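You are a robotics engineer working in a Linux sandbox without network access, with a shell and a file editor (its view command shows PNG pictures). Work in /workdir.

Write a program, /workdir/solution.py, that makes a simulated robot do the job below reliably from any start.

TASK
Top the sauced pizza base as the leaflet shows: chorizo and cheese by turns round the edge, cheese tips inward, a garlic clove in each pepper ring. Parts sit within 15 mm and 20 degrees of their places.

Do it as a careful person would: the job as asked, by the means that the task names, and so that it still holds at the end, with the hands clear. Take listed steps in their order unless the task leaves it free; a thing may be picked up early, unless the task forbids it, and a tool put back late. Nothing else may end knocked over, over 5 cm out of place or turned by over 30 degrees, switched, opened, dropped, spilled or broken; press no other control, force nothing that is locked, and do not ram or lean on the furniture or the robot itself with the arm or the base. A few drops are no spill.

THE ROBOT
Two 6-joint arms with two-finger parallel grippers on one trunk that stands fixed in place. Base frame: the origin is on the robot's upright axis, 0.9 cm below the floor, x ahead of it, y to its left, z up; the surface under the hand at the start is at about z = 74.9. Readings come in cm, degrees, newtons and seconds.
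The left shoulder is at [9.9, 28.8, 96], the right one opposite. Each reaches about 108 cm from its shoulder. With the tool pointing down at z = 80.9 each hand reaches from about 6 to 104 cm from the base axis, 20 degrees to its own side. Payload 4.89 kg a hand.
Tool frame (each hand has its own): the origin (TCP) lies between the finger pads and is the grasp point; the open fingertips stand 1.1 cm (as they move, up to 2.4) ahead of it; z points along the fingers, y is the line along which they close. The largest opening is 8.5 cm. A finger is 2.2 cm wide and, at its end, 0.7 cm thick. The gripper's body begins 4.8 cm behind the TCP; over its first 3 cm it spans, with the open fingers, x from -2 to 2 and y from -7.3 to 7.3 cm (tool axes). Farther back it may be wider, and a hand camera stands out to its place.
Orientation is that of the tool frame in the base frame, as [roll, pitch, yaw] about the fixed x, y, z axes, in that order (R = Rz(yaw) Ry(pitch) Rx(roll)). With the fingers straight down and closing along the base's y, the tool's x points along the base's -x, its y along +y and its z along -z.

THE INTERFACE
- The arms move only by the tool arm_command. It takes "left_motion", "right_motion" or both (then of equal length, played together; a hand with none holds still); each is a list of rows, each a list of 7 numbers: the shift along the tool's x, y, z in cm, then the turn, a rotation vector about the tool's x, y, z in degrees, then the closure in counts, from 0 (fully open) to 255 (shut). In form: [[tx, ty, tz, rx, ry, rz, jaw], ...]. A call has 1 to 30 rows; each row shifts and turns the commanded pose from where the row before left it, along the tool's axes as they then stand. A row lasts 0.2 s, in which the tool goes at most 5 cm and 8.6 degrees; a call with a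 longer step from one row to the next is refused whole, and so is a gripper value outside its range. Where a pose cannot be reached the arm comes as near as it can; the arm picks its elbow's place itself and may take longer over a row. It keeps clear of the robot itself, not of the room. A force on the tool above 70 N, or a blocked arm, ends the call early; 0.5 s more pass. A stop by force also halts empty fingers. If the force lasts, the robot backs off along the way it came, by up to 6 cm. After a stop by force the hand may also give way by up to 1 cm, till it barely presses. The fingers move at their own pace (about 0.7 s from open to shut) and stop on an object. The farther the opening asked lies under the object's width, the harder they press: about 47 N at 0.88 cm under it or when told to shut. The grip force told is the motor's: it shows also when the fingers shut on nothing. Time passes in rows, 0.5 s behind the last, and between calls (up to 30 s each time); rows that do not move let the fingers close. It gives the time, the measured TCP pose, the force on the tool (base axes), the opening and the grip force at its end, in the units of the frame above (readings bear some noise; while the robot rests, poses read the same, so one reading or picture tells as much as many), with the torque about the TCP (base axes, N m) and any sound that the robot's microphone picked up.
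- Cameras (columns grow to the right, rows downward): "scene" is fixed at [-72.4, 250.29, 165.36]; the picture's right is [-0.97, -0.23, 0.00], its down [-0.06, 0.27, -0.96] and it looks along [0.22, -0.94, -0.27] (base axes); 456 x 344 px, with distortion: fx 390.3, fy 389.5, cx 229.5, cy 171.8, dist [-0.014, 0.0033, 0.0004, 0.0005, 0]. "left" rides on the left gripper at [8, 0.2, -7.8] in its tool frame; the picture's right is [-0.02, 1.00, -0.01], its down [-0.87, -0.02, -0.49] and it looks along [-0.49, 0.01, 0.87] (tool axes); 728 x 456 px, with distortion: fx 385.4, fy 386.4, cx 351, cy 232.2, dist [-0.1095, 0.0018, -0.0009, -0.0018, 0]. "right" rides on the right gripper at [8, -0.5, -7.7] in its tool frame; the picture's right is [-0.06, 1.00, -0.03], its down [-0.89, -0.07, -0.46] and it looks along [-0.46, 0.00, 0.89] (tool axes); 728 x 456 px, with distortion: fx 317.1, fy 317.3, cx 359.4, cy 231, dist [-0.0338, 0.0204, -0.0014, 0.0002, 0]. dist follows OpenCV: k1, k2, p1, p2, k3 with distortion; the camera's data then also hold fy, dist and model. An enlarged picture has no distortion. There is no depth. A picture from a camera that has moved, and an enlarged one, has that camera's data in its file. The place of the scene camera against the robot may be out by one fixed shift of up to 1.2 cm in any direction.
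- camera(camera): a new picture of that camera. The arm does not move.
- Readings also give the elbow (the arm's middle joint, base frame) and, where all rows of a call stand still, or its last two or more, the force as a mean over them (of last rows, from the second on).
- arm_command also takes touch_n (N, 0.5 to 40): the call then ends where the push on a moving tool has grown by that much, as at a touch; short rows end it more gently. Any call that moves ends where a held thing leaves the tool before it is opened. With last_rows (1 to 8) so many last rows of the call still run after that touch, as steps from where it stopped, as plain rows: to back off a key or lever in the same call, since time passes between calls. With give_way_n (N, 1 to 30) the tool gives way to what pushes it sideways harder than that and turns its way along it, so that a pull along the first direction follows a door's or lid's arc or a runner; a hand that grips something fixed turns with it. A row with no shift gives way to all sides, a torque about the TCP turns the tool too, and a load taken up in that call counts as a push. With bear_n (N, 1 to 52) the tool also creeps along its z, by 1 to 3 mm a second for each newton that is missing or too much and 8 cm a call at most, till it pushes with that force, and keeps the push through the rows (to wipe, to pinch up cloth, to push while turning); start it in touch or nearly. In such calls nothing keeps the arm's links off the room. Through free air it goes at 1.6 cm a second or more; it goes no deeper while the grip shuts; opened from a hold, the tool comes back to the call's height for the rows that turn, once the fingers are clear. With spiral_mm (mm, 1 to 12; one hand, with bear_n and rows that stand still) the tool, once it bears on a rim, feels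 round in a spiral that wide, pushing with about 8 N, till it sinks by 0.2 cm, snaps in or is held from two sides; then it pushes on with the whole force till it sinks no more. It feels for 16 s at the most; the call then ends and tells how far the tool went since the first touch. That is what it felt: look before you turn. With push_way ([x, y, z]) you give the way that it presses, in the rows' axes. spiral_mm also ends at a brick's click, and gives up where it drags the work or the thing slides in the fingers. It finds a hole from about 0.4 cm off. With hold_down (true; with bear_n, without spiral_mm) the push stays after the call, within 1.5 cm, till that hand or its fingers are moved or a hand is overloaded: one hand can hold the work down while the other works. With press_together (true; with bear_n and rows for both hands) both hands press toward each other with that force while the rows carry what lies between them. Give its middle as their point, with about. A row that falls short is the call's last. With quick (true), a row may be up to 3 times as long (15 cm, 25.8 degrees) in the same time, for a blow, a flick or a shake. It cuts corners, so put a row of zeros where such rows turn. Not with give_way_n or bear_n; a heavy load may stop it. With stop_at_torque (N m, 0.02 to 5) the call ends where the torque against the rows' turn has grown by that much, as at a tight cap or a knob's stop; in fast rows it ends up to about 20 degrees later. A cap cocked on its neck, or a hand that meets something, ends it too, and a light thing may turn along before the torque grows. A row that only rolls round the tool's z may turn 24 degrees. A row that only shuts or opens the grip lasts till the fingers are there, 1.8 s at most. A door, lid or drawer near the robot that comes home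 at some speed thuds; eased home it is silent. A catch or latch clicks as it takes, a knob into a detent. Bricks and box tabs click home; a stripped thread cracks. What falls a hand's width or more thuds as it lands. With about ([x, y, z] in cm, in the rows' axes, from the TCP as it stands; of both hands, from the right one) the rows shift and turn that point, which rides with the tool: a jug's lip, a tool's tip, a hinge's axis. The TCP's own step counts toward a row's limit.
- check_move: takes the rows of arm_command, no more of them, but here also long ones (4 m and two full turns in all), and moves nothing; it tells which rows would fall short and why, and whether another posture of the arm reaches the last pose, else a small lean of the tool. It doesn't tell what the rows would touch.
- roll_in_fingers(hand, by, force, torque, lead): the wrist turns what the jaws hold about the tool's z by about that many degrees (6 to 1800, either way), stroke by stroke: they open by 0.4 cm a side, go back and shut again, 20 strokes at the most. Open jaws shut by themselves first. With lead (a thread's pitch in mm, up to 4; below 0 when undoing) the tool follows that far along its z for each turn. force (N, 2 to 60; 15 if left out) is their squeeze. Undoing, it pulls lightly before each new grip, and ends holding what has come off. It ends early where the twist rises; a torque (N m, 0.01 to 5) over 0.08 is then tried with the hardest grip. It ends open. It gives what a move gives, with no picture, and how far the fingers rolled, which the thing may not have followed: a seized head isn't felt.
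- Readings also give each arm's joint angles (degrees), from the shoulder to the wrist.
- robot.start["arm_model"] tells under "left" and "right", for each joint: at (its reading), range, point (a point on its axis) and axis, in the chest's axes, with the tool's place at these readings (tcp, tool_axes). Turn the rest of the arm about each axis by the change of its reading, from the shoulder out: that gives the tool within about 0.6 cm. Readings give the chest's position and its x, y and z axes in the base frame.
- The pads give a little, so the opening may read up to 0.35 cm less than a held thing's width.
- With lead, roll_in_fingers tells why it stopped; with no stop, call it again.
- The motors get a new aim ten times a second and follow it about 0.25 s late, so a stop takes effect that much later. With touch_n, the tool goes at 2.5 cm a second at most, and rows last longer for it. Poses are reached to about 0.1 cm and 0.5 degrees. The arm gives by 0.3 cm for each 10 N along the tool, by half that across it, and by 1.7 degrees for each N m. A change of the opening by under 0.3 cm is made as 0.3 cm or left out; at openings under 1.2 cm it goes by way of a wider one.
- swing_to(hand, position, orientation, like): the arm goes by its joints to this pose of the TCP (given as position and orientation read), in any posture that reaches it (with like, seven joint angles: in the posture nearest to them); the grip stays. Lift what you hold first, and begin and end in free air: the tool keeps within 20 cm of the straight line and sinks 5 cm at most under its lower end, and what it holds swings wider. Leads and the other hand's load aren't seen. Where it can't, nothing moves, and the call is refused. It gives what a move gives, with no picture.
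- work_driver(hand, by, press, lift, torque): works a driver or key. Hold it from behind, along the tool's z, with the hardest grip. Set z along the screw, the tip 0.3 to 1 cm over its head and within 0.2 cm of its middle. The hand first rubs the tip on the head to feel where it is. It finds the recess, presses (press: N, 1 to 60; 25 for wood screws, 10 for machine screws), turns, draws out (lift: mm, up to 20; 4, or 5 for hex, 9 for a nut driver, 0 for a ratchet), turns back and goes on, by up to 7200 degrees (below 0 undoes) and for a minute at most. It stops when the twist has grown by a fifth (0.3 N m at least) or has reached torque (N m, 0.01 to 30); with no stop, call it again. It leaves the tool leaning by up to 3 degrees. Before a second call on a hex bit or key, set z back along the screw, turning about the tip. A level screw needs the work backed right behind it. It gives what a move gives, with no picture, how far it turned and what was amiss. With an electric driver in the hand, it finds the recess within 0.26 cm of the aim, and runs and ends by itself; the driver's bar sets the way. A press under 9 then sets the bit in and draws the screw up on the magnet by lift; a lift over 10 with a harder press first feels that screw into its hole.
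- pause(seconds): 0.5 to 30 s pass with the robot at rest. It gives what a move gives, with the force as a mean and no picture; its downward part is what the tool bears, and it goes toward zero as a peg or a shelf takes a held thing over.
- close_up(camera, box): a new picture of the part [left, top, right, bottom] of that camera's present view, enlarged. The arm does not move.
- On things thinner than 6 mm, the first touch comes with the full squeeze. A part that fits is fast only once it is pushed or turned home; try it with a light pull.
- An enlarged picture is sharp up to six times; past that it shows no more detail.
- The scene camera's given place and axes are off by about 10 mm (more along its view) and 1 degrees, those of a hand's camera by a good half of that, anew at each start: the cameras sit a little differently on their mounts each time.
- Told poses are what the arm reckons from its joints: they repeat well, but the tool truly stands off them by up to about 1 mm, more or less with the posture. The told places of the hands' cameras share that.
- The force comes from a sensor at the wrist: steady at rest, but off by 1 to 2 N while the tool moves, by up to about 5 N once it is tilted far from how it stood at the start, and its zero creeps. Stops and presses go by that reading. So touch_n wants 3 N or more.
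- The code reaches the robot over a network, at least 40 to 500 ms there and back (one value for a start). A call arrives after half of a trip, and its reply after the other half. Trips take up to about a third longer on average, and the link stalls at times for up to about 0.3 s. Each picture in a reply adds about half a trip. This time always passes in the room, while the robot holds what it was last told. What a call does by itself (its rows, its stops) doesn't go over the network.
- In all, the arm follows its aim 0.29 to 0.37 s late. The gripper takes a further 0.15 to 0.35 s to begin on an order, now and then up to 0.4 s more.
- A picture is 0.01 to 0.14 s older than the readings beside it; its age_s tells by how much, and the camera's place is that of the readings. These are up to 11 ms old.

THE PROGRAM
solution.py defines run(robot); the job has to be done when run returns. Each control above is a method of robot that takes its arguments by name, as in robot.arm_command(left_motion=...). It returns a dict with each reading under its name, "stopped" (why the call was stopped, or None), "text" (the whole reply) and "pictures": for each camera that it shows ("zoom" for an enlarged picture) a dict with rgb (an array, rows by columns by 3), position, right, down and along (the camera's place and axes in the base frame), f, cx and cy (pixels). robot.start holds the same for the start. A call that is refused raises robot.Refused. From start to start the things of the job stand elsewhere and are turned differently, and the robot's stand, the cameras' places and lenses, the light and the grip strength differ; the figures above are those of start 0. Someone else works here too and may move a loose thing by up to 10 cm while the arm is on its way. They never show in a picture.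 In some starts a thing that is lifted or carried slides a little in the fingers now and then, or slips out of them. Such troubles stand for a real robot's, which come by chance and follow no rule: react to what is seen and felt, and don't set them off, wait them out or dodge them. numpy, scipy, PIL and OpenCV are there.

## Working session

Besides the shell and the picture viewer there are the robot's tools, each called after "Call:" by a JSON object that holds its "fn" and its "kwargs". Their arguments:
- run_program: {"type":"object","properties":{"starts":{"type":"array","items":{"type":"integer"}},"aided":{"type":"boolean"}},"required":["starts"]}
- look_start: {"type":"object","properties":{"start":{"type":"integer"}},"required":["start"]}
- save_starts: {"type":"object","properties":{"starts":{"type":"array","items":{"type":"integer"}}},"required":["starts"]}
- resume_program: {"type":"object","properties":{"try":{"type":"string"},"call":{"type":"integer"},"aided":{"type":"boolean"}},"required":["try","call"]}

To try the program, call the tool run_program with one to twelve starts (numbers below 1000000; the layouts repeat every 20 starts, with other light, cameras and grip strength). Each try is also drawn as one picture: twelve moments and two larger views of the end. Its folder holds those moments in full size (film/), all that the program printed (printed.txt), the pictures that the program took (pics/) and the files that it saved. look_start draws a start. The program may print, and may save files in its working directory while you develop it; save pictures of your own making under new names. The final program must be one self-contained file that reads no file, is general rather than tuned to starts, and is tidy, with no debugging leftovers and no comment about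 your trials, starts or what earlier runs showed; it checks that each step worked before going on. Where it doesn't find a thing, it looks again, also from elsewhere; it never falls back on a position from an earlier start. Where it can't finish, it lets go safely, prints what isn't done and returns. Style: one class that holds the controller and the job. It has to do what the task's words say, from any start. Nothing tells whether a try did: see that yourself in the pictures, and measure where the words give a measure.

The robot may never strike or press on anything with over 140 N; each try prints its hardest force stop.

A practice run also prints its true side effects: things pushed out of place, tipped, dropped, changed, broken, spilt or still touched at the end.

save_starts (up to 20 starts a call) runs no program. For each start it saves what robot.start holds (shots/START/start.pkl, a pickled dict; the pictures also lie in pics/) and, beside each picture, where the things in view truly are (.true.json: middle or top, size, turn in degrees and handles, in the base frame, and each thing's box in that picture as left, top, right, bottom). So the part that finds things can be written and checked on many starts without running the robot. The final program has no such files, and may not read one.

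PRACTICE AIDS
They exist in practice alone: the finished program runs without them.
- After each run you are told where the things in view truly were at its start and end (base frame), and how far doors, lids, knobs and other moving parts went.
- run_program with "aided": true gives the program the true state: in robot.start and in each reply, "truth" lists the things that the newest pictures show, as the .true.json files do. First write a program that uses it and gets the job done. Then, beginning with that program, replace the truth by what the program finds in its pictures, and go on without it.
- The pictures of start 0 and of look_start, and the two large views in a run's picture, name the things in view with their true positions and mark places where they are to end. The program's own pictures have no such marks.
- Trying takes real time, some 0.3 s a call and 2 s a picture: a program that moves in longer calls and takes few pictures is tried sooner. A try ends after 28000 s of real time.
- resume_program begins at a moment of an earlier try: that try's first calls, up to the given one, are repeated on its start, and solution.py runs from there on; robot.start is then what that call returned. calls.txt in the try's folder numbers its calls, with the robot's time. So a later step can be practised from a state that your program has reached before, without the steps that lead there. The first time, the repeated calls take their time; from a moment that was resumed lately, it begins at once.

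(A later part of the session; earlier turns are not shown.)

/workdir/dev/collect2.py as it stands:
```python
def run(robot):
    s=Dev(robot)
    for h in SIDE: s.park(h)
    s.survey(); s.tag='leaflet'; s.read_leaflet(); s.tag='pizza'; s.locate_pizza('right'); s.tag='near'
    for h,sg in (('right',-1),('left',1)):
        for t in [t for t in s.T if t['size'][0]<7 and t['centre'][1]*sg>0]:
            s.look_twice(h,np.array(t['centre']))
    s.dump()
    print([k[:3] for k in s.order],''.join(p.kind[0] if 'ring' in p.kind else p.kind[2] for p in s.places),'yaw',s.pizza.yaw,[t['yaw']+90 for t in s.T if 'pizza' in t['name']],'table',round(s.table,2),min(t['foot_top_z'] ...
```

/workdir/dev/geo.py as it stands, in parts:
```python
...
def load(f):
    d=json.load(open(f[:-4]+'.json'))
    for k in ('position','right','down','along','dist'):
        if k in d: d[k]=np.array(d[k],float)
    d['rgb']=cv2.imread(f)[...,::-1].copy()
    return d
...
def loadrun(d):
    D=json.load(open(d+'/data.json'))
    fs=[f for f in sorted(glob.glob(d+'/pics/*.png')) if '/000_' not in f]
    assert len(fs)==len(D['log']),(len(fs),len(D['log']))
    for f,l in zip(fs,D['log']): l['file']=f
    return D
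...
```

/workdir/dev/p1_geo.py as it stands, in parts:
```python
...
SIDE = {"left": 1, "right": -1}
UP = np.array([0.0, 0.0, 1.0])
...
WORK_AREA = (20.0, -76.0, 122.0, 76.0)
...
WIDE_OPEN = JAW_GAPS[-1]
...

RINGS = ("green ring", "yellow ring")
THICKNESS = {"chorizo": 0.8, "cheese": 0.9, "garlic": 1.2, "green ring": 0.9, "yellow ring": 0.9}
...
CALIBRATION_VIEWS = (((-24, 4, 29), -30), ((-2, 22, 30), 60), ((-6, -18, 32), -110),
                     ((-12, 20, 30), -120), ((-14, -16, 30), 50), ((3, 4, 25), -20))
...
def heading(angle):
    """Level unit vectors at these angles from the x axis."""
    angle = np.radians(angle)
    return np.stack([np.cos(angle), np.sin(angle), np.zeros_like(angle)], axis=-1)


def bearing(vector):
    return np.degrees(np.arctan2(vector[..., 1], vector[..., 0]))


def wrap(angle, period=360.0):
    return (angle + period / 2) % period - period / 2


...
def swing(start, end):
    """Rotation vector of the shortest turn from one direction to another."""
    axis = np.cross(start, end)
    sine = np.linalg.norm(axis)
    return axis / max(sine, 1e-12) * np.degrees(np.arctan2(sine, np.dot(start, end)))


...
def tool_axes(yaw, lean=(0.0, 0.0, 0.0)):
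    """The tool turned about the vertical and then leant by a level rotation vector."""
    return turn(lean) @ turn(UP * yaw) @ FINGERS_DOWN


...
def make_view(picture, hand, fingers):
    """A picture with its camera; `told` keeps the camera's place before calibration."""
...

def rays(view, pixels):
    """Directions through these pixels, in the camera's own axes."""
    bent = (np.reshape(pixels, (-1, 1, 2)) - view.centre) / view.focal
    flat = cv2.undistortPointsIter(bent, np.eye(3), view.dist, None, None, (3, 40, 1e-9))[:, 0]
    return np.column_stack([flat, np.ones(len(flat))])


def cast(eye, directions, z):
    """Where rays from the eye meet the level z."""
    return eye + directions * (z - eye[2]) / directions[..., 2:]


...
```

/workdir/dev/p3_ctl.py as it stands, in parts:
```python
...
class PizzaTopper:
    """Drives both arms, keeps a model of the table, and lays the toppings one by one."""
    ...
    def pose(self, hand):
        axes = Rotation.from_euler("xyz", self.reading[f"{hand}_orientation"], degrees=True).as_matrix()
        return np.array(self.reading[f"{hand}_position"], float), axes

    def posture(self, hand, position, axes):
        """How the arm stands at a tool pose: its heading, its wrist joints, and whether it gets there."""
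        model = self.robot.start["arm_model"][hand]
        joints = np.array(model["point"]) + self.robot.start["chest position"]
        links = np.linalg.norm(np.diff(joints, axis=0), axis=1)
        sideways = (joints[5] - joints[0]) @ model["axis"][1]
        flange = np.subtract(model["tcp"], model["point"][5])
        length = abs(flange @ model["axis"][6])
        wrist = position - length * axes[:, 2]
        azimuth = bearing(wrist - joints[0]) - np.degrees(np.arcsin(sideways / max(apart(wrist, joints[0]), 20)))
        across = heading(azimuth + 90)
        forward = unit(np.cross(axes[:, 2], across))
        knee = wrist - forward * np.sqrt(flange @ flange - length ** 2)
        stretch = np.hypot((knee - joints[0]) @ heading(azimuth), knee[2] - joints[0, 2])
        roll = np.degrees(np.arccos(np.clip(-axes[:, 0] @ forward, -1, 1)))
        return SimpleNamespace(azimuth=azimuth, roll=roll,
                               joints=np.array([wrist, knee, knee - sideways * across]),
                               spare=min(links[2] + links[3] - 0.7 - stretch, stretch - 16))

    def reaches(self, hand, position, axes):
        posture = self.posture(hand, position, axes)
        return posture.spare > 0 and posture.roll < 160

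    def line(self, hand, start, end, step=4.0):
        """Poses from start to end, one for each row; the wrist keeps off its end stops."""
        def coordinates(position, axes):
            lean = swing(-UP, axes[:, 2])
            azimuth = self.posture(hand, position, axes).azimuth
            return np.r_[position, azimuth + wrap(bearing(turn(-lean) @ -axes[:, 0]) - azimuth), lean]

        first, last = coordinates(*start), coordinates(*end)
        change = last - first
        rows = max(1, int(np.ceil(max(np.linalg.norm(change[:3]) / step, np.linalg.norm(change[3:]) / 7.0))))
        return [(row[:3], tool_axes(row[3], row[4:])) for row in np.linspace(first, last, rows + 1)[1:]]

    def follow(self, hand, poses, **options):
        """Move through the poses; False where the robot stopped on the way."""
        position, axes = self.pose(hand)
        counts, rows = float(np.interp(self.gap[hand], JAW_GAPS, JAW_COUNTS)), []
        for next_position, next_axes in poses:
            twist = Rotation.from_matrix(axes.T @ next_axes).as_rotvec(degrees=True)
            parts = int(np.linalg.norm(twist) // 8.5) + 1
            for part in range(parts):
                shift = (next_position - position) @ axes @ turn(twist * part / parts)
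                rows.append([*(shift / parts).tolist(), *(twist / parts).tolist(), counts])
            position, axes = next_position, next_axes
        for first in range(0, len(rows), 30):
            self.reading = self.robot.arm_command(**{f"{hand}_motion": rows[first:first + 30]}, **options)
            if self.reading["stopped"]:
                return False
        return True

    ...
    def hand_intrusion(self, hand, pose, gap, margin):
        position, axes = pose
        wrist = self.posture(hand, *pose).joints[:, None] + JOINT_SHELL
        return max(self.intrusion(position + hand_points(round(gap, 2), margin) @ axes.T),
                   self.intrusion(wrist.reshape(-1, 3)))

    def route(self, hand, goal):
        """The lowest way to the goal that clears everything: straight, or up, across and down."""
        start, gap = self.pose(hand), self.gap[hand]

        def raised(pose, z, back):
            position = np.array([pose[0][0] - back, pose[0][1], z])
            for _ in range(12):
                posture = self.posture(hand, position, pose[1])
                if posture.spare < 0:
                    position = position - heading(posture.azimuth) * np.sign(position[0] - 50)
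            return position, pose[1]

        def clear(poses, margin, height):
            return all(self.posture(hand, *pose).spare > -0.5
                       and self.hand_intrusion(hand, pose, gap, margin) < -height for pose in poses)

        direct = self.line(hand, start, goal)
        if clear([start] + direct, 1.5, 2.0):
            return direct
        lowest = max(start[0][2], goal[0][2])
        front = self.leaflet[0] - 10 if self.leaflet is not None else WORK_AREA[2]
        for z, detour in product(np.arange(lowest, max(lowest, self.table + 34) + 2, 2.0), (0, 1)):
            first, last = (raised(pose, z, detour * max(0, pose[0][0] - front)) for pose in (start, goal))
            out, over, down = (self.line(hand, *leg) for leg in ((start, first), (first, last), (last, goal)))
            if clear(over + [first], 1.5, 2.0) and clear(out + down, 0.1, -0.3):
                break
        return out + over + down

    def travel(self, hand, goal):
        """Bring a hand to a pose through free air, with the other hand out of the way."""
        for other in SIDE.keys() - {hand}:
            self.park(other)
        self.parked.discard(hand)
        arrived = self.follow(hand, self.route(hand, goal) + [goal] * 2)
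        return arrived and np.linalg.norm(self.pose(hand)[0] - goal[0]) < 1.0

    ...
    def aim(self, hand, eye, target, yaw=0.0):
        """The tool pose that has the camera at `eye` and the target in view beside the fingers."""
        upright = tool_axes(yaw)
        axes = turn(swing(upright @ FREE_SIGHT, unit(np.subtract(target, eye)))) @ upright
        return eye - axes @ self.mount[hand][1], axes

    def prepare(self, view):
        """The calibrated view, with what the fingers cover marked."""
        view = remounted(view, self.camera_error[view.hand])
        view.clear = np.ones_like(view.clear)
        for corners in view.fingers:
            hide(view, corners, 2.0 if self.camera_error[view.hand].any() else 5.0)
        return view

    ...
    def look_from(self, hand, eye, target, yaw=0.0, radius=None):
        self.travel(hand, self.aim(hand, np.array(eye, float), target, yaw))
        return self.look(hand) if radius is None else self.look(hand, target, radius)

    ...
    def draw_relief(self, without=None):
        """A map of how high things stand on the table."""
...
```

View /workdir/start0/pics/000_right.png

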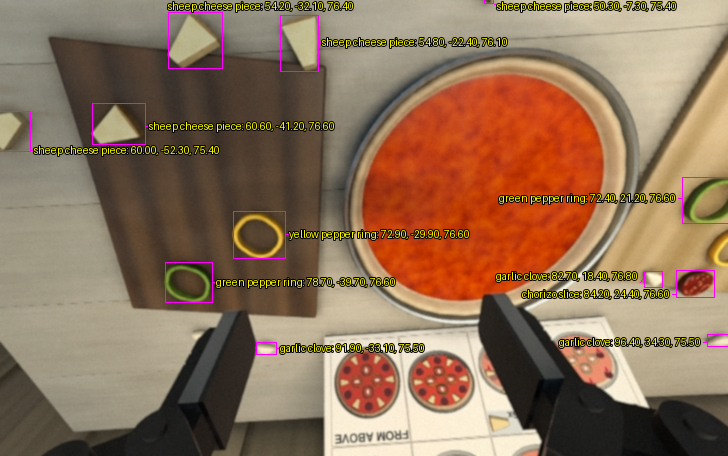

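```bash
cd /workdir/dev; cat > off.py <<'EOF'
import sys,time,json,glob,pickle
from geo import load,loadrun,sheet,save
exec(''.join(open(f).read() for f in sorted(glob.glob('/workdir/dev/p[0-9]_*.py'))))
np.set_printoptions(precision=2,suppress=True,linewidth=200)
NAME={'chorizo slice':'chorizo','sheep cheese piece':'cheese','garlic clove':'garlic','green pepper ring':'green ring','yellow pepper ring':'yellow ring'}
def yawof(p): return bearing(p.axes[:,0])
def tiltof(p): return np.degrees(np.arccos(np.clip(p.axes[2,2],-1,1)))
def yerr(p,t): return 0 if p.kind=='chorizo' else wrap(yawof(p)-t['yaw'],90 if p.kind in RINGS else 360)
class Fake:
    def __init__(s,n): s.start=pickle.load(open(f'/workdir/shots/{n%20}/start.pkl','rb'))
def restore(d):
    D=pickle.load(open(d+'/data.pkl','rb'))
    s=PizzaTopper(Fake(int(d.split('start')[-1])))
    for k,v in D.items(): setattr(s,k,v)
    fs=[f for f in sorted(glob.glob(d+'/pics/*.png'),key=lambda f:int(f.split('/')[-1].split('_')[0])) if '/000_' not in f]
    assert len(fs)==len(s.log),(len(fs),len(s.log))
    for f,l in zip(fs,s.log): l['file']=f
    s.view=lambda l: s.prepare(make_view(load(l['file']),l['hand'],l['fingers']))
    return s
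def put(s,hand,pose):
    s.reading=dict(s.reading); s.reading[hand+'_position']=pose[0]; s.reading[hand+'_orientation']=Rotation.from_matrix(pose[1]).as_euler('xyz',degrees=True)
EOF
cat > t5.py <<'EOF'
from off import *
for d in ('007_start5','007_start6'):
    s=restore('/workdir/runs/'+d); s.relief=s.draw_relief()
    print(s.pizza.centre,s.leaflet)
    for hand in SIDE:
        for off,yaw in CALIBRATION_VIEWS:
            p=s.aim(hand,s.pizza.centre+np.multiply(off,(1,SIDE[hand],1)),s.pizza.centre,yaw*SIDE[hand])
            q=s.posture(hand,*p)
            print(hand,off,yaw,p[0],'spare %.1f roll %.0f intr %.1f'%(q.spare,q.roll,s.hand_intrusion(hand,p,8.5,1.5)), 'lean',swing(-UP,p[1][:,2]))
EOF
python3 t5.py; grep -n -i "short\|reach" /workdir/runs/007_start5/*.txt | head
```

```text
[70.12  0.33 74.64] [88.9   1.12 73.33  1.91 45.28]
left (-24, 4, 29) -30 [55.63  0.64 99.03] spare 31.3 roll 5 intr -20.7 lean [  1.57 -24.16   0.  ]
left (-2, 22, 30) 60 [71.93 19.73 94.44] spare 22.4 roll 36 intr -15.0 lean [-50.21   7.57   0.  ]
left (-6, -18, 32) -110 [ 63.73 -16.81  95.48] spare -1.5 roll 53 intr -17.7 lean [ 45.21 -15.67   0.  ]
left (-12, 20, 30) -120 [58.4  11.11 98.29] spare 25.9 roll 94 intr -20.4 lean [-15.94 -26.75   0.  ]
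left (-14, -16, 30) 50 [62.95 -8.46 99.48] spare 12.7 roll 87 intr -20.8 lean [ 13.44 -12.19   0.  ]
left (3, 4, 25) -20 [76.5   0.42 89.71] spare 1.3 roll 7 intr -11.9 lean [-2.33 22.72  0.  ]
right (-24, 4, 29) -30 [55.39  0.06 99.19] spare 30.9 roll 5 intr -20.9 lean [ -1.57 -24.16   0.  ]
right (-2, 22, 30) 60 [ 71.98 -19.16  94.72] spare 22.3 roll 37 intr -14.4 lean [50.21  7.57 -0.  ]
right (-6, -18, 32) -110 [63.6  17.53 95.74] spare -2.1 roll 52 intr -18.4 lean [-45.21 -15.67   0.  ]
right (-12, 20, 30) -120 [ 58.25 -10.66  98.44] spare 26.0 roll 93 intr -20.6 lean [ 15.94 -26.75   0.  ]
right (-14, -16, 30) 50 [62.9   9.32 99.68] spare 12.0 roll 87 intr -21.0 lean [-13.44 -12.19   0.  ]
right (3, 4, 25) -20 [76.46  0.28 90.  ] spare 1.0 roll 6 intr -12.2 lean [ 2.33 22.72 -0.  ]
[77.99 -4.1  75.39] [96.2  -5.92 74.12  3.08 40.29]
left (-24, 4, 29) -30 [ 63.83  -3.36 100.57] spare 22.7 roll 4 intr -21.5 lean [  1.57 -24.16   0.  ]
left (-2, 22, 30) 60 [79.52 16.21 95.06] spare 15.0 roll 41 intr -14.8 lean [-50.21   7.57   0.  ]
left (-6, -18, 32) -110 [ 72.01 -22.09  96.34] spare -10.5 roll 54 intr -18.2 lean [ 45.21 -15.67   0.  ]
left (-12, 20, 30) -120 [66.43  6.32 99.91] spare 31.6 roll 91 intr -20.5 lean [-15.94 -26.75   0.  ]
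left (-14, -16, 30) 50 [ 70.41 -12.32 100.88] spare 4.7 roll 86 intr -21.5 lean [ 13.44 -12.19   0.  ]
left (3, 4, 25) -20 [85.15 -3.51 90.74] spare -8.2 roll 6 intr -12.2 lean [-2.33 22.72  0.  ]
right (-24, 4, 29) -30 [ 63.83  -5.29 100.01] spare 28.2 roll 3 intr -20.9 lean [ -1.57 -24.16   0.  ]
right (-2, 22, 30) 60 [ 78.99 -23.93  94.89] spare 15.2 roll 33 intr -14.0 lean [50.21  7.57 -0.  ]
right (-6, -18, 32) -110 [72.52 13.38 96.28] spare -3.7 roll 59 intr -18.2 lean [-45.21 -15.67   0.  ]
right (-12, 20, 30) -120 [ 67.06 -14.66  99.57] spare 32.2 roll 99 intr -20.9 lean [ 15.94 -26.75   0.  ]
right (-14, -16, 30) 50 [ 70.05   4.1  100.25] spare 10.6 roll 81 intr -20.9 lean [-13.44 -12.19   0.  ]
right (3, 4, 25) -20 [84.71 -5.09 90.33] spare -4.3 roll 11 intr -11.8 lean [ 2.33 22.72 -0.  ]
/workdir/runs/007_start5/printed.txt:1:short survey right [63. 17. 97.] [ 59.  11. 109.] 
/workdir/runs/007_start5/printed.txt:2:short survey left [ 64. -17.  97.] [ 59. -12. 109.] 
```

```bash
cd /workdir/dev; python3 - <<'EOF'
import re
s=open('p3_ctl.py').read()
s=s.replace('''        return SimpleNamespace(azimuth=azimuth, roll=roll,
''','''        return SimpleNamespace(azimuth=azimuth, roll=roll, stretch=stretch,
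''')
s=s.replace('''    def reaches(self, hand, position, axes):
        posture = self.posture(hand, position, axes)
        return posture.spare > 0 and posture.roll < 160
''','''    def reaches(self, hand, position, axes):
        posture = self.posture(hand, position, axes)
        return posture.spare > 0.5 and posture.roll < 160

    def within_reach(self, hand, position, axes):
        """The pose, shifted along the arm's heading till the arm gets there."""
        for _ in range(6):
            posture = self.posture(hand, position, axes)
            if posture.spare > -0.02:
                break
            position = position + heading(posture.azimuth) * posture.spare * np.sign(posture.stretch - 50)
        return position, axes
''')
s=s.replace('''        return [(row[:3], tool_axes(row[3], row[4:])) for row in np.linspace(first, last, rows + 1)[1:]]
''','''        return [self.within_reach(hand, row[:3], tool_axes(row[3], row[4:]))
                for row in np.linspace(first, last, rows + 1)[1:]]
''')
s=s.replace('''            parts = int(np.linalg.norm(twist) // 8.5) + 1
''','''            parts = int(max(np.linalg.norm(twist) / 8.5, np.linalg.norm(next_position - position) / 4.9)) + 1
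''')
a=s.index('    def route(self'); b=s.index('    def travel(self')
s=s[:a]+'''    def route(self, hand, goal):
        """The lowest way to the goal that clears everything: straight, or up, across and down."""
        start = self.pose(hand)

        def worst(poses, margin, headroom):
            return max(self.hand_intrusion(hand, pose, self.gap[hand], margin) for pose in poses) + headroom

        direct = self.line(hand, start, goal)
        best = (worst([start] + direct, 1.5, 2.0), direct)
        lowest = max(start[0][2], goal[0][2])
        front = self.leaflet[0] - 12 if self.leaflet is not None else WORK_AREA[2]
        for z, limit in product(np.arange(lowest, max(lowest, self.table + 34) + 1, 1.5), (WORK_AREA[2], front)):
            if best[0] < 0:
                break
            first, last = (self.within_reach(hand, np.r_[position[:2], z], axes) for position, axes in (start, goal))
            bends = [(np.minimum(position, (limit, np.inf, np.inf)), axes)
                     for position, axes in (first, last) if position[0] > limit]
            stops = [start, first, *bends, last, goal]
            up, *across, down = (self.line(hand, *leg) for leg in zip(stops, stops[1:]))
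            across = sum(across, [])
            risk = max(worst(across, 1.5, 2.0), worst(up + down, 0.1, -0.3))
            best = min(best, (risk, up + across + down), key=lambda way: way[0])
        return best[1]

'''+s[b:]
s=s.replace('''        self.travel(hand, self.aim(hand, np.array(eye, float), target, yaw))
        return self.look''','''        """A picture of the target from this place, or from as near to it as the hand gets."""
        for back in range(0, 40, 2):
            pose = self.aim(hand, eye - back * heading(-20.0 * SIDE[hand]), target, yaw)
            if self.posture(hand, *pose).spare > 2 and self.hand_intrusion(hand, pose, WIDE_OPEN, 1.5) < -3:
                break
        self.travel(hand, pose)
        return self.look''')
open('p3_ctl.py','w').write(s)
s=open('p1_geo.py').read()
a=s.index('def rays('); b=s.index('def cast(')
open('p1_geo.py','w').write(s[:a]+s[b:])
EOF
cat p1_geo.py p2_vision.py p3_ctl.py devlog.py collect2.py > ../solution.py; python3 -c "exec(open('/workdir/solution.py').read())"
```

```text
(no output)
```

Call:
{"fn": "run_program", "kwargs": {"starts": [101,108,109,110,111,112,114,115,116,118,119,107], "aided": true}}

```text
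start 101: the program ran to its end; ended at 262 s after 142 calls; force stops 0; side effects: none; picture: runs/008_start101/film.png
truly, at the start (base frame, cm): chorizo slice middle [52.1, 5.8, 74.0], turned 141.0 degrees; sheep cheese piece middle [105.6, -32.6, 74.1], turned -18.0 degrees; chorizo slice middle [81.4, 15.3, 75.3], turned 60.0 degrees; sheep cheese piece middle [49.7, -14.8, 74.1], turned 144.0 degrees; chorizo slice middle [55.7, -7.8, 74.0], turned -99.0 degrees; sheep cheese piece middle [81.7, -54.1, 74.1], turned 22.0 degrees; chorizo slice middle [82.2, 32.6, 75.3], turned 149.0 degrees; sheep cheese piece middle [81.3, -26.5, 75.4], turned -175.0 degrees; chorizo slice middle [64.6, 24.3, 75.3], turned -137.0 degrees; sheep cheese piece middle [91.7, -26.0, 75.4], turned -136.0 degrees; chorizo slice middle [50.7, 25.3, 74.0], turned -3.0 degrees; green pepper ring middle [81.3, 41.4, 74.1], turned -44.0 degrees; garlic clove middle [92.9, 38.2, 74.2], turned 120.0 degrees; yellow pepper ring middle [83.6, 21.4, 75.4], turned 130.0 degrees; garlic clove middle [89.1, -19.6, 74.2], turned 175.0 degrees; garlic clove middle [92.7, 32.4, 74.2], turned 3.0 degrees
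truly, at the end (base frame, cm): chorizo slice middle [52.1, 5.8, 74.0], turned 141.0 degrees; sheep cheese piece middle [105.6, -32.6, 74.1], turned -18.0 degrees; chorizo slice middle [81.4, 15.3, 75.3], turned 60.0 degrees; sheep cheese piece middle [49.7, -14.8, 74.1], turned 144.0 degrees; chorizo slice middle [55.7, -7.8, 74.0], turned -99.0 degrees; sheep cheese piece middle [81.7, -54.1, 74.1], turned 22.0 degrees; sheep cheese piece middle [81.3, -26.5, 75.4], turned -175.0 degrees; sheep cheese piece middle [91.7, -26.0, 75.4], turned -136.0 degrees; sheep cheese piece middle [86.9, -44.9, 75.4], turned 131.0 degrees; garlic clove middle [92.9, 38.2, 74.2], turned 120.0 degrees; yellow pepper ring middle [83.6, 21.4, 75.4], turned 130.0 degrees; garlic clove middle [89.1, -19.6, 74.2], turned 175.0 degrees; green pepper ring middle [83.3, -39.8, 75.4], turned 72.0 degrees; garlic clove middle [92.7, 32.4, 74.2], turned 3.0 degrees; yellow pepper ring middle [83.4, -31.9, 75.4], turned -113.0 degrees; garlic clove middle [98.6, -37.9, 74.2], turned 42.0 degrees
short near right [ 95. -23. 103.] [ 94. -22. 103.] 
['gre', 'yel', 'gar', 'cho', 'che'] gryrgryroeoeoeoeoeoe yaw -23.0 [] table 73.58 73.6 19

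start 108: the program ran to its end; ended at 274 s after 146 calls; force stops 0; side effects: none; picture: runs/008_start108/film.png
truly, at the start (base frame, cm): chorizo slice middle [49.8, 21.6, 74.8], turned -152.0 degrees; sheep cheese piece middle [72.7, -17.8, 74.8], turned 107.0 degrees; chorizo slice middle [73.9, 21.6, 76.0], turned 57.0 degrees; sheep cheese piece middle [69.1, -33.3, 76.0], turned -144.0 degrees; chorizo slice middle [57.8, 48.8, 74.8], turned 116.0 degrees; sheep cheese piece middle [102.0, -29.6, 74.8], turned 43.0 degrees; chorizo slice middle [46.4, 34.7, 74.8], turned 125.0 degrees; sheep cheese piece middle [50.0, -10.3, 74.8], turned 100.0 degrees; chorizo slice middle [66.3, 32.7, 76.0], turned -19.0 degrees; sheep cheese piece middle [57.9, -41.4, 76.0], turned 103.0 degrees; chorizo slice middle [55.6, 31.6, 74.8], turned 36.0 degrees; sheep cheese piece middle [43.1, -18.8, 74.8], turned -145.0 degrees; yellow pepper ring middle [73.5, -29.1, 76.0], turned 32.0 degrees; garlic clove middle [104.4, 32.9, 74.9], turned 55.0 degrees; green pepper ring middle [76.1, 47.6, 74.8], turned 174.0 degrees; garlic clove middle [81.9, -26.3, 76.1], turned 160.0 degrees
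truly, at the end (base frame, cm): sheep cheese piece middle [72.7, -17.8, 74.8], turned 107.0 degrees; chorizo slice middle [73.9, 21.6, 76.0], turned 57.0 degrees; sheep cheese piece middle [69.1, -33.3, 76.0], turned -144.0 degrees; chorizo slice middle [57.8, 48.8, 74.8], turned 116.0 degrees; sheep cheese piece middle [102.0, -29.6, 74.8], turned 43.0 degrees; chorizo slice middle [46.4, 34.7, 74.8], turned 125.0 degrees; sheep cheese piece middle [50.0, -10.3, 74.8], turned 100.0 degrees; sheep cheese piece middle [57.9, -41.4, 76.0], turned 103.0 degrees; sheep cheese piece middle [43.1, -18.8, 74.8], turned -145.0 degrees; yellow pepper ring middle [73.5, -29.1, 76.0], turned 32.0 degrees; garlic clove middle [104.4, 32.9, 74.9], turned 55.0 degrees; green pepper ring middle [76.1, 47.6, 74.8], turned 174.0 degrees; garlic clove middle [81.9, -26.3, 76.1], turned 160.0 degrees; yellow pepper ring middle [73.3, -40.6, 76.0], turned 143.0 degrees; garlic clove middle [91.6, 30.8, 74.9], turned 37.0 degrees; green pepper ring middle [83.7, 29.8, 76.0], turned 116.0 degrees
['yel', 'gre', 'gar', 'cho', 'che'] yrgryrgroeoeoeoeoeoe yaw -37.0 [-40.0] table 74.36 74.4 24

start 109: the program ran to its end; ended at 236 s after 142 calls; force stops 0; side effects: none; picture: runs/008_start109/film.png
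truly, at the start (base frame, cm): chorizo slice middle [75.3, 47.3, 73.8], turned -66.0 degrees; sheep cheese piece middle [85.9, -50.8, 73.9], turned 27.0 degrees; chorizo slice middle [83.5, 30.7, 75.1], turned 132.0 degrees; sheep cheese piece middle [61.4, -25.3, 75.1], turned -16.0 degrees; chorizo slice middle [106.7, 18.3, 73.8], turned -137.0 degrees; sheep cheese piece middle [98.7, -40.5, 73.9], turned 5.0 degrees; chorizo slice middle [50.0, 19.1, 73.8], turned 124.0 degrees; sheep cheese piece middle [62.4, -46.7, 75.1], turned -57.0 degrees; chorizo slice middle [49.5, 31.1, 73.8], turned -41.0 degrees; sheep cheese piece middle [52.0, -29.8, 75.1], turned 157.0 degrees; chorizo slice middle [63.9, 15.6, 73.8], turned 62.0 degrees; sheep cheese piece middle [86.3, -25.3, 73.9], turned 17.0 degrees; yellow pepper ring middle [84.2, 15.0, 75.1], turned 19.0 degrees; garlic clove middle [92.2, 22.3, 75.3], turned 38.0 degrees; green pepper ring middle [81.6, 23.2, 75.1], turned -42.0 degrees; garlic clove middle [78.1, -33.7, 75.3], turned 81.0 degrees
truly, at the end (base frame, cm): chorizo slice middle [75.3, 47.3, 73.8], turned -66.0 degrees; sheep cheese piece middle [85.9, -50.8, 73.9], turned 27.0 degrees; chorizo slice middle [83.5, 30.7, 75.1], turned 132.0 degrees; sheep cheese piece middle [61.4, -25.3, 75.1], turned -16.0 degrees; chorizo slice middle [106.7, 18.3, 73.8], turned -137.0 degrees; sheep cheese piece middle [98.7, -40.5, 73.9], turned 5.0 degrees; sheep cheese piece middle [62.4, -46.7, 75.1], turned -57.0 degrees; chorizo slice middle [49.5, 31.1, 73.8], turned -41.0 degrees; sheep cheese piece middle [52.0, -29.8, 75.1], turned 157.0 degrees; chorizo slice middle [63.9, 15.6, 73.8], turned 62.0 degrees; sheep cheese piece middle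 [86.3, -25.3, 73.9], turned 17.0 degrees; yellow pepper ring middle [84.2, 15.0, 75.1], turned 19.0 degrees; garlic clove middle [92.2, 22.3, 75.3], turned 38.0 degrees; green pepper ring middle [81.6, 23.2, 75.1], turned -42.0 degrees; garlic clove middle [78.1, -33.7, 75.3], turned 81.0 degrees; yellow pepper ring middle [70.0, -34.7, 75.1], turned -38.0 degrees
['yel', 'gre', 'gar', 'cho', 'che'] yrgryrgroeoeoeoeoeoe yaw 2.5 [2.0] table 73.38 73.4 23

start 110: the program ran to its end; ended at 256 s after 146 calls; force stops 0; side effects: none; picture: runs/008_start110/film.png
truly, at the start (base frame, cm): chorizo slice middle [76.6, 23.1, 76.3], turned -164.0 degrees; sheep cheese piece middle [55.4, -14.2, 75.3], turned -107.0 degrees; sheep cheese piece middle [48.7, -25.5, 75.3], turned -128.0 degrees; chorizo slice middle [70.2, 36.8, 75.2], turned -59.0 degrees; chorizo slice middle [70.8, 12.4, 76.3], turned -129.0 degrees; sheep cheese piece middle [67.1, -52.0, 75.8], turned 175.0 degrees; chorizo slice middle [101.1, 20.6, 75.2], turned -139.0 degrees; sheep cheese piece middle [55.5, -42.7, 75.3], turned -19.0 degrees; chorizo slice middle [77.4, 33.9, 75.2], turned 86.0 degrees; sheep cheese piece middle [77.1, -31.1, 76.4], turned -39.0 degrees; yellow pepper ring middle [77.8, -38.6, 76.4], turned 68.0 degrees; garlic clove middle [95.0, 20.7, 75.4], turned 108.0 degrees; green pepper ring middle [85.6, 32.6, 75.3], turned 46.0 degrees; garlic clove middle [95.4, -39.0, 75.4], turned -80.0 degrees; yellow pepper ring middle [80.2, -45.9, 76.4], turned -110.0 degrees; garlic clove middle [83.5, 16.7, 76.5], turned -60.0 degrees
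truly, at the end (base frame, cm): chorizo slice middle [76.6, 23.1, 76.3], turned -164.0 degrees; sheep cheese piece middle [55.4, -14.2, 75.3], turned -107.0 degrees; sheep cheese piece middle [48.7, -25.5, 75.3], turned -128.0 degrees; sheep cheese piece middle [94.2, -47.0, 75.3], turned 93.0 degrees; chorizo slice middle [70.8, 12.4, 76.3], turned -129.0 degrees; sheep cheese piece middle [67.1, -52.0, 75.8], turned 175.0 degrees; sheep cheese piece middle [55.5, -42.7, 75.3], turned -19.0 degrees; sheep cheese piece middle [77.1, -31.1, 76.4], turned -39.0 degrees; yellow pepper ring middle [77.8, -38.6, 76.4], turned 68.0 degrees; garlic clove middle [95.0, 20.7, 75.4], turned 108.0 degrees; garlic clove middle [95.4, -39.0, 75.4], turned -80.0 degrees; yellow pepper ring middle [80.2, -45.9, 76.4], turned -110.0 degrees; garlic clove middle [83.5, 16.7, 76.5], turned -60.0 degrees; green pepper ring middle [78.1, 15.0, 76.4], turned 75.0 degrees; garlic clove middle [86.0, -38.9, 76.5], turned 83.0 degrees; maple topping board middle [77.9, 18.7, 75.4], turned -104.0 degrees
['yel', 'gre', 'gar', 'cho', 'che'] yrgryrgroeoeoeoeoeoe yaw -28.0 [-28.0] table 74.78 74.8 24

start 111: the program ran to its end; ended at 233 s after 142 calls; force stops 0; side effects: none; picture: runs/008_start111/film.png
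truly, at the start (base frame, cm): chorizo slice middle [42.6, 26.5, 73.7], turned 53.0 degrees; chorizo slice middle [61.8, 24.3, 75.0], turned -87.0 degrees; sheep cheese piece middle [71.5, -28.6, 75.0], turned -101.0 degrees; chorizo slice middle [65.1, 41.5, 73.7], turned -139.0 degrees; sheep cheese piece middle [47.0, -37.7, 75.0], turned 150.0 degrees; chorizo slice middle [86.5, 28.8, 75.0], turned 49.0 degrees; sheep cheese piece middle [60.7, -35.7, 75.0], turned 38.0 degrees; chorizo slice middle [68.0, 11.6, 74.4], turned -121.0 degrees; sheep cheese piece middle [51.5, -14.5, 73.8], turned 64.0 degrees; chorizo slice middle [60.2, 19.5, 75.0], turned -158.0 degrees; sheep cheese piece middle [89.0, -40.1, 73.8], turned -87.0 degrees; green pepper ring middle [80.9, 30.2, 75.0], turned 28.0 degrees; garlic clove middle [92.7, 18.3, 73.9], turned -159.0 degrees; yellow pepper ring middle [65.5, -30.1, 75.0], turned -91.0 degrees; garlic clove middle [69.7, -40.3, 75.2], turned 137.0 degrees; green pepper ring middle [77.0, 10.6, 75.0], turned 66.0 degrees
truly, at the end (base frame, cm): sheep cheese piece middle [55.7, -49.9, 73.8], turned 38.0 degrees; sheep cheese piece middle [71.5, -28.6, 75.0], turned -101.0 degrees; sheep cheese piece middle [47.0, -37.7, 75.0], turned 150.0 degrees; sheep cheese piece middle [60.7, -35.7, 75.0], turned 38.0 degrees; chorizo slice middle [68.0, 11.6, 74.4], turned -121.0 degrees; sheep cheese piece middle [51.5, -14.5, 73.8], turned 64.0 degrees; sheep cheese piece middle [89.0, -40.1, 73.8], turned -87.0 degrees; garlic clove middle [92.7, 18.3, 73.9], turned -159.0 degrees; yellow pepper ring middle [65.5, -30.1, 75.0], turned -91.0 degrees; garlic clove middle [69.7, -40.3, 75.2], turned 137.0 degrees; green pepper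 ring middle [77.0, 10.6, 75.0], turned 66.0 degrees; garlic clove middle [82.4, 13.0, 75.2], turned 78.0 degrees; yellow pepper ring middle [64.8, -40.9, 75.0], turned -48.0 degrees; garlic clove middle [71.9, -44.3, 75.2], turned -51.0 degrees; maple topping board middle [73.6, 23.1, 74.0], turned -108.0 degrees; leaflet middle [97.8, -9.5, 86.5], turned -95.0 degrees
['gre', 'yel', 'gar', 'cho', 'che'] gryrgryroeoeoeoeoeoe yaw 18.0 [18.0] table 73.34 73.3 22

start 112: the program ran to its end; ended at 287 s after 138 calls; force stops 0; side effects: none; picture: runs/008_start112/film.png
truly, at the start (base frame, cm): chorizo slice middle [43.9, 20.2, 74.8], turned 120.0 degrees; sheep cheese piece middle [53.8, -29.3, 74.9], turned 52.0 degrees; chorizo slice middle [51.3, 25.1, 74.8], turned 4.0 degrees; sheep cheese piece middle [52.9, -14.2, 74.9], turned -26.0 degrees; chorizo slice middle [83.4, 38.8, 76.1], turned 155.0 degrees; sheep cheese piece middle [75.2, -11.3, 74.9], turned 108.0 degrees; chorizo slice middle [51.4, 41.5, 74.8], turned 31.0 degrees; sheep cheese piece middle [51.8, 9.0, 74.9], turned -180.0 degrees; chorizo slice middle [68.6, 26.2, 76.1], turned -121.0 degrees; sheep cheese piece middle [54.6, -7.5, 74.9], turned 11.0 degrees; chorizo slice middle [80.5, 24.0, 75.5], turned 32.0 degrees; sheep cheese piece middle [68.9, -35.6, 76.1], turned -123.0 degrees; green pepper ring middle [70.2, 41.3, 76.1], turned -15.0 degrees; garlic clove middle [93.0, 42.1, 75.0], turned -34.0 degrees; yellow pepper ring middle [79.8, -19.6, 76.1], turned 32.0 degrees; garlic clove middle [95.5, -23.8, 75.0], turned -18.0 degrees
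truly, at the end (base frame, cm): chorizo slice middle [43.9, 20.2, 74.8], turned 120.0 degrees; sheep cheese piece middle [53.8, -29.3, 74.9], turned 52.0 degrees; chorizo slice middle [51.3, 25.1, 74.8], turned 4.0 degrees; sheep cheese piece middle [52.9, -14.2, 74.9], turned -26.0 degrees; chorizo slice middle [83.4, 38.8, 76.1], turned 155.0 degrees; sheep cheese piece middle [75.2, -11.3, 74.9], turned 108.0 degrees; chorizo slice middle [51.4, 41.5, 74.8], turned 31.0 degrees; sheep cheese piece middle [51.8, 9.0, 74.9], turned -180.0 degrees; chorizo slice middle [68.6, 26.2, 76.1], turned -121.0 degrees; sheep cheese piece middle [54.6, -7.5, 74.9], turned 11.0 degrees; chorizo slice middle [80.5, 24.0, 75.5], turned 32.0 degrees; sheep cheese piece middle [68.9, -35.6, 76.1], turned -123.0 degrees; green pepper ring middle [70.2, 41.3, 76.1], turned -15.0 degrees; garlic clove middle [93.0, 42.1, 75.0], turned -34.0 degrees; yellow pepper ring middle [79.8, -19.6, 76.1], turned 32.0 degrees; garlic clove middle [95.5, -23.8, 75.0], turned -18.0 degrees
['gre', 'yel', 'gar', 'cho', 'che'] gryrgryroeoeoeoeoeoe yaw -15.5 [] table 74.48 74.4 18

start 114: the program ran to its end; ended at 245 s after 146 calls; force stops 0; side effects: none; picture: runs/008_start114/film.png
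truly, at the start (base frame, cm): chorizo slice middle [43.8, 11.1, 74.9], turned 86.0 degrees; sheep cheese piece middle [47.6, -21.6, 75.0], turned -59.0 degrees; chorizo slice middle [95.3, 36.4, 74.9], turned -157.0 degrees; sheep cheese piece middle [50.7, -8.9, 75.0], turned -166.0 degrees; chorizo slice middle [85.0, 36.9, 74.9], turned -42.0 degrees; sheep cheese piece middle [71.6, -51.9, 75.8], turned 123.0 degrees; chorizo slice middle [61.5, 24.1, 76.1], turned -36.0 degrees; chorizo slice middle [49.6, 34.0, 74.9], turned 79.0 degrees; sheep cheese piece middle [64.7, -44.5, 76.2], turned -78.0 degrees; chorizo slice middle [92.7, 22.8, 74.9], turned -93.0 degrees; sheep cheese piece middle [63.0, -32.8, 76.2], turned 64.0 degrees; yellow pepper ring middle [78.0, -31.1, 76.2], turned 119.0 degrees; garlic clove middle [86.4, 28.3, 76.3], turned 76.0 degrees; green pepper ring middle [78.5, 24.6, 76.2], turned 54.0 degrees; garlic clove middle [85.5, -34.4, 76.3], turned -92.0 degrees; yellow pepper ring middle [81.0, -43.7, 76.2], turned 87.0 degrees
truly, at the end (base frame, cm): sheep cheese piece middle [47.6, -21.6, 75.0], turned -59.0 degrees; chorizo slice middle [95.3, 36.4, 74.9], turned -157.0 degrees; sheep cheese piece middle [50.7, -8.9, 75.0], turned -166.0 degrees; chorizo slice middle [85.0, 36.9, 74.9], turned -42.0 degrees; sheep cheese piece middle [71.6, -51.9, 75.8], turned 123.0 degrees; sheep cheese piece middle [87.3, -44.5, 76.2], turned -48.0 degrees; chorizo slice middle [49.6, 34.0, 74.9], turned 79.0 degrees; sheep cheese piece middle [64.7, -44.5, 76.2], turned -78.0 degrees; sheep cheese piece middle [63.0, -32.8, 76.2], turned 64.0 degrees; yellow pepper ring middle [78.0, -31.1, 76.2], turned 119.0 degrees; green pepper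 ring middle [78.5, 24.6, 76.2], turned 54.0 degrees; garlic clove middle [85.5, -34.4, 76.3], turned -92.0 degrees; yellow pepper ring middle [81.0, -43.7, 76.2], turned 87.0 degrees; garlic clove middle [90.7, 14.7, 75.1], turned 144.0 degrees; green pepper ring middle [81.4, 9.9, 76.2], turned -73.0 degrees; garlic clove middle [94.2, -36.2, 75.1], turned 108.0 degrees
['yel', 'gre', 'gar', 'cho', 'che'] yrgryrgroeoeoeoeoeoe yaw -26.5 [37.0] table 74.58 74.6 23

start 115: the program ran to its end; ended at 254 s after 146 calls; force stops 0; side effects: none; picture: runs/008_start115/film.png
truly, at the start (base frame, cm): chorizo slice middle [71.3, 24.1, 75.2], turned -109.0 degrees; sheep cheese piece middle [78.9, -25.0, 75.3], turned 28.0 degrees; chorizo slice middle [58.5, 3.3, 73.9], turned -68.0 degrees; sheep cheese piece middle [77.8, -48.5, 74.0], turned 170.0 degrees; chorizo slice middle [76.3, 36.1, 75.2], turned 32.0 degrees; sheep cheese piece middle [66.5, -31.8, 75.3], turned -68.0 degrees; chorizo slice middle [53.8, 20.8, 73.9], turned -25.0 degrees; sheep cheese piece middle [58.3, -18.4, 74.0], turned -131.0 degrees; chorizo slice middle [55.6, 11.2, 73.9], turned -158.0 degrees; sheep cheese piece middle [106.9, -25.7, 74.0], turned -110.0 degrees; chorizo slice middle [57.0, -10.3, 73.9], turned 102.0 degrees; green pepper ring middle [83.4, 28.4, 75.3], turned -1.0 degrees; garlic clove middle [88.9, 42.4, 74.1], turned 152.0 degrees; yellow pepper ring middle [80.3, 20.7, 75.3], turned -49.0 degrees; garlic clove middle [90.4, -23.0, 75.4], turned -32.0 degrees; green pepper ring middle [84.3, -20.4, 75.3], turned -144.0 degrees
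truly, at the end (base frame, cm): chorizo slice middle [71.3, 24.1, 75.2], turned -109.0 degrees; sheep cheese piece middle [78.9, -25.0, 75.3], turned 28.0 degrees; chorizo slice middle [58.5, 3.3, 73.9], turned -68.0 degrees; sheep cheese piece middle [77.8, -48.5, 74.0], turned 170.0 degrees; chorizo slice middle [76.3, 36.1, 75.2], turned 32.0 degrees; sheep cheese piece middle [66.5, -31.8, 75.3], turned -68.0 degrees; chorizo slice middle [53.8, 20.8, 73.9], turned -25.0 degrees; sheep cheese piece middle [58.3, -18.4, 74.0], turned -131.0 degrees; chorizo slice middle [55.6, 11.2, 73.9], turned -158.0 degrees; sheep cheese piece middle [106.9, -25.7, 74.0], turned -110.0 degrees; chorizo slice middle [57.0, -10.3, 73.9], turned 102.0 degrees; sheep cheese piece middle [85.7, -38.5, 75.3], turned 135.0 degrees; green pepper ring middle [83.4, 28.4, 75.3], turned -1.0 degrees; yellow pepper ring middle [80.3, 20.7, 75.3], turned -49.0 degrees; garlic clove middle [90.4, -23.0, 75.4], turned -32.0 degrees; green pepper ring middle [84.3, -20.4, 75.3], turned -144.0 degrees
['gre', 'yel', 'gar', 'cho', 'che'] gryrgryroeoeoeoeoeoe yaw -25.0 [-25.0] table 73.57 73.5 21

start 116: the program ran to its end; ended at 247 s after 146 calls; force stops 0; side effects: none; picture: runs/008_start116/film.png
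truly, at the start (base frame, cm): chorizo slice middle [85.7, 41.4, 75.1], turned 116.0 degrees; sheep cheese piece middle [84.1, -27.5, 75.2], turned -54.0 degrees; chorizo slice middle [47.0, 43.2, 74.0], turned -112.0 degrees; sheep cheese piece middle [81.9, -36.1, 74.0], turned -73.0 degrees; chorizo slice middle [83.8, 32.2, 75.1], turned -109.0 degrees; sheep cheese piece middle [48.7, -9.3, 74.0], turned 70.0 degrees; chorizo slice middle [51.1, 30.6, 74.0], turned 74.0 degrees; sheep cheese piece middle [99.3, -21.2, 74.0], turned -66.0 degrees; chorizo slice middle [58.1, 29.4, 75.1], turned 150.0 degrees; sheep cheese piece middle [104.4, -13.0, 74.0], turned 38.0 degrees; chorizo slice middle [65.2, 45.4, 75.1], turned 92.0 degrees; sheep cheese piece middle [72.6, -37.3, 74.0], turned -120.0 degrees; green pepper ring middle [78.4, -14.0, 75.2], turned 119.0 degrees; garlic clove middle [83.5, 46.4, 75.3], turned -9.0 degrees; yellow pepper ring middle [75.8, 46.5, 75.2], turned -99.0 degrees; garlic clove middle [82.5, -8.1, 75.3], turned -20.0 degrees
truly, at the end (base frame, cm): chorizo slice middle [85.7, 41.4, 75.1], turned 116.0 degrees; sheep cheese piece middle [84.1, -27.5, 75.2], turned -54.0 degrees; chorizo slice middle [47.0, 43.2, 74.0], turned -112.0 degrees; sheep cheese piece middle [81.9, -36.1, 74.0], turned -73.0 degrees; chorizo slice middle [83.8, 32.2, 75.1], turned -109.0 degrees; sheep cheese piece middle [48.7, -9.3, 74.0], turned 70.0 degrees; chorizo slice middle [51.1, 30.6, 74.0], turned 74.0 degrees; sheep cheese piece middle [99.3, -21.2, 74.0], turned -66.0 degrees; chorizo slice middle [58.1, 29.4, 75.1], turned 150.0 degrees; sheep cheese piece middle [104.4, -13.0, 74.0], turned 38.0 degrees; chorizo slice middle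 [65.2, 45.4, 75.1], turned 92.0 degrees; sheep cheese piece middle [72.6, -37.3, 74.0], turned -120.0 degrees; green pepper ring middle [78.4, -14.0, 75.2], turned 119.0 degrees; yellow pepper ring middle [75.8, 46.5, 75.2], turned -99.0 degrees; garlic clove middle [82.5, -8.1, 75.3], turned -20.0 degrees; green pepper ring middle [79.0, -20.7, 75.2], turned 46.0 degrees
['gre', 'yel', 'gar', 'cho', 'che'] gryrgryroeoeoeoeoeoe yaw 26.5 [26.0] table 73.59 73.6 22

start 118: the program ran to its end; ended at 321 s after 146 calls; force stops 0; side effects: none; picture: runs/008_start118/film.png
truly, at the start (base frame, cm): chorizo slice middle [46.0, 26.2, 73.8], turned -44.0 degrees; sheep cheese piece middle [45.2, 3.3, 73.9], turned 46.0 degrees; chorizo slice middle [88.6, 33.7, 73.8], turned -153.0 degrees; sheep cheese piece middle [82.2, -37.4, 74.5], turned -140.0 degrees; chorizo slice middle [65.4, 23.2, 75.0], turned 158.0 degrees; sheep cheese piece middle [58.6, -24.4, 75.0], turned -27.0 degrees; chorizo slice middle [57.3, 41.6, 75.0], turned -81.0 degrees; sheep cheese piece middle [70.5, -45.3, 73.9], turned 136.0 degrees; chorizo slice middle [77.7, 43.8, 75.0], turned 66.0 degrees; sheep cheese piece middle [35.3, -7.4, 73.9], turned 5.0 degrees; chorizo slice middle [44.5, 11.4, 73.8], turned -19.0 degrees; sheep cheese piece middle [62.2, -30.2, 75.0], turned -140.0 degrees; green pepper ring middle [71.0, 44.9, 75.0], turned 84.0 degrees; garlic clove middle [78.6, 36.6, 75.2], turned -134.0 degrees; yellow pepper ring middle [66.7, -21.6, 75.0], turned -76.0 degrees; garlic clove middle [73.2, -24.6, 75.2], turned 11.0 degrees
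truly, at the end (base frame, cm): sheep cheese piece middle [45.2, 3.3, 73.9], turned 46.0 degrees; sheep cheese piece middle [82.2, -37.4, 74.5], turned -140.0 degrees; chorizo slice middle [65.4, 23.2, 75.0], turned 158.0 degrees; sheep cheese piece middle [58.6, -24.4, 75.0], turned -27.0 degrees; chorizo slice middle [57.3, 41.6, 75.0], turned -81.0 degrees; sheep cheese piece middle [70.5, -45.3, 73.9], turned 136.0 degrees; chorizo slice middle [77.7, 43.8, 75.0], turned 66.0 degrees; sheep cheese piece middle [35.3, -7.4, 73.9], turned 5.0 degrees; sheep cheese piece middle [62.2, -30.2, 75.0], turned -140.0 degrees; green pepper ring middle [71.0, 44.9, 75.0], turned 84.0 degrees; yellow pepper ring middle [66.7, -21.6, 75.0], turned -76.0 degrees; garlic clove middle [73.2, -24.6, 75.2], turned 11.0 degrees; green pepper ring middle [72.0, -29.1, 75.0], turned 68.0 degrees; yellow pepper ring middle [71.9, 30.8, 75.0], turned -19.0 degrees; maple topping board middle [67.4, 32.8, 74.0], turned -83.0 degrees; sauced pizza base middle [66.5, 3.2, 75.1], turned -73.0 degrees
['gre', 'yel', 'gar', 'cho', 'che'] gryrgryroeoeoeoeoeoe yaw 17.0 [17.0] table 73.45 73.4 24

start 119: the program ran to its end; ended at 238 s after 146 calls; force stops 0; side effects: none; picture: runs/008_start119/film.png
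truly, at the start (base frame, cm): chorizo slice middle [56.1, 17.7, 75.1], turned -30.0 degrees; sheep cheese piece middle [60.3, 1.9, 75.1], turned 115.0 degrees; chorizo slice middle [69.9, 24.4, 76.3], turned 87.0 degrees; sheep cheese piece middle [71.4, -45.6, 75.1], turned -3.0 degrees; chorizo slice middle [62.7, 34.5, 75.1], turned -99.0 degrees; sheep cheese piece middle [60.1, -11.0, 75.1], turned -16.0 degrees; chorizo slice middle [78.7, 41.3, 76.3], turned 58.0 degrees; sheep cheese piece middle [68.2, -36.6, 76.3], turned -85.0 degrees; chorizo slice middle [56.7, 36.4, 75.1], turned -25.0 degrees; sheep cheese piece middle [104.2, -30.1, 75.1], turned -22.0 degrees; chorizo slice middle [78.4, 50.6, 75.1], turned 168.0 degrees; sheep cheese piece middle [64.8, -25.6, 76.3], turned 122.0 degrees; yellow pepper ring middle [81.5, -23.0, 76.3], turned 140.0 degrees; garlic clove middle [103.3, 40.9, 75.3], turned -45.0 degrees; green pepper ring middle [85.8, 40.2, 76.3], turned -115.0 degrees; garlic clove middle [95.2, -13.4, 75.3], turned -138.0 degrees
truly, at the end (base frame, cm): sheep cheese piece middle [60.3, 1.9, 75.1], turned 115.0 degrees; sheep cheese piece middle [71.4, -45.6, 75.1], turned -3.0 degrees; sheep cheese piece middle [60.1, -11.0, 75.1], turned -16.0 degrees; sheep cheese piece middle [68.2, -36.6, 76.3], turned -85.0 degrees; sheep cheese piece middle [104.2, -30.1, 75.1], turned -22.0 degrees; sheep cheese piece middle [64.8, -25.6, 76.3], turned 122.0 degrees; yellow pepper ring middle [81.5, -23.0, 76.3], turned 140.0 degrees; garlic clove middle [103.3, 40.9, 75.3], turned -45.0 degrees; garlic clove middle [95.2, -13.4, 75.3], turned -138.0 degrees; yellow pepper ring middle [82.3, 27.9, 76.3], turned 155.0 degrees;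 garlic clove middle [95.7, 41.8, 75.3], turned -7.0 degrees; green pepper ring middle [81.3, -14.8, 76.3], turned 66.0 degrees; garlic clove middle [99.4, -27.9, 75.3], turned 104.0 degrees; maple topping board middle [80.0, 32.3, 75.3], turned -92.0 degrees
['yel', 'gre', 'gar', 'cho', 'che'] yrgryrgroeoeoeoeoeoe yaw 15.5 [15.0] table 74.72 74.7 22

start 107: the program ran to its end; ended at 256 s after 146 calls; force stops 0; side effects: none; picture: runs/008_start107/film.png
truly, at the start (base frame, cm): chorizo slice middle [43.3, 6.9, 74.1], turned 39.0 degrees; sheep cheese piece middle [61.5, -26.5, 75.4], turned 152.0 degrees; chorizo slice middle [87.3, 37.2, 74.1], turned 41.0 degrees; sheep cheese piece middle [48.3, -35.5, 75.4], turned -167.0 degrees; chorizo slice middle [64.5, 20.8, 75.3], turned -80.0 degrees; sheep cheese piece middle [76.7, -40.5, 74.7], turned -102.0 degrees; chorizo slice middle [54.1, 18.9, 75.3], turned 38.0 degrees; sheep cheese piece middle [49.3, -41.6, 75.4], turned -78.0 degrees; chorizo slice middle [35.3, 6.9, 74.1], turned -33.0 degrees; sheep cheese piece middle [42.4, -8.2, 74.2], turned 164.0 degrees; chorizo slice middle [50.9, 44.5, 74.1], turned -131.0 degrees; sheep cheese piece middle [42.5, -27.9, 74.2], turned -22.0 degrees; yellow pepper ring middle [65.2, 30.1, 75.4], turned -167.0 degrees; garlic clove middle [88.4, 26.0, 74.3], turned 36.0 degrees; green pepper ring middle [61.2, 45.6, 74.8], turned 87.0 degrees; garlic clove middle [71.6, -32.9, 75.5], turned -90.0 degrees
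truly, at the end (base frame, cm): chorizo slice middle [43.3, 6.9, 74.1], turned 39.0 degrees; sheep cheese piece middle [61.5, -26.5, 75.4], turned 152.0 degrees; chorizo slice middle [87.3, 37.2, 74.1], turned 41.0 degrees; sheep cheese piece middle [48.3, -35.5, 75.4], turned -167.0 degrees; chorizo slice middle [64.5, 20.8, 75.3], turned -80.0 degrees; sheep cheese piece middle [76.7, -40.5, 74.7], turned -102.0 degrees; chorizo slice middle [54.1, 18.9, 75.3], turned 38.0 degrees; sheep cheese piece middle [49.3, -41.6, 75.4], turned -78.0 degrees; chorizo slice middle [35.3, 6.9, 74.1], turned -33.0 degrees; sheep cheese piece middle [42.4, -8.2, 74.2], turned 164.0 degrees; chorizo slice middle [50.9, 44.5, 74.1], turned -131.0 degrees; sheep cheese piece middle [42.5, -27.9, 74.2], turned -22.0 degrees; yellow pepper ring middle [65.2, 30.1, 75.4], turned -167.0 degrees; green pepper ring middle [61.2, 45.6, 74.8], turned 87.0 degrees; garlic clove middle [71.6, -32.9, 75.5], turned -90.0 degrees; yellow pepper ring middle [69.4, -48.1, 75.4], turned -112.0 degrees
['yel', 'gre', 'gar', 'cho', 'che'] yrgryrgroeoeoeoeoeoe yaw 23.5 [23.0] table 73.72 73.7 23
```

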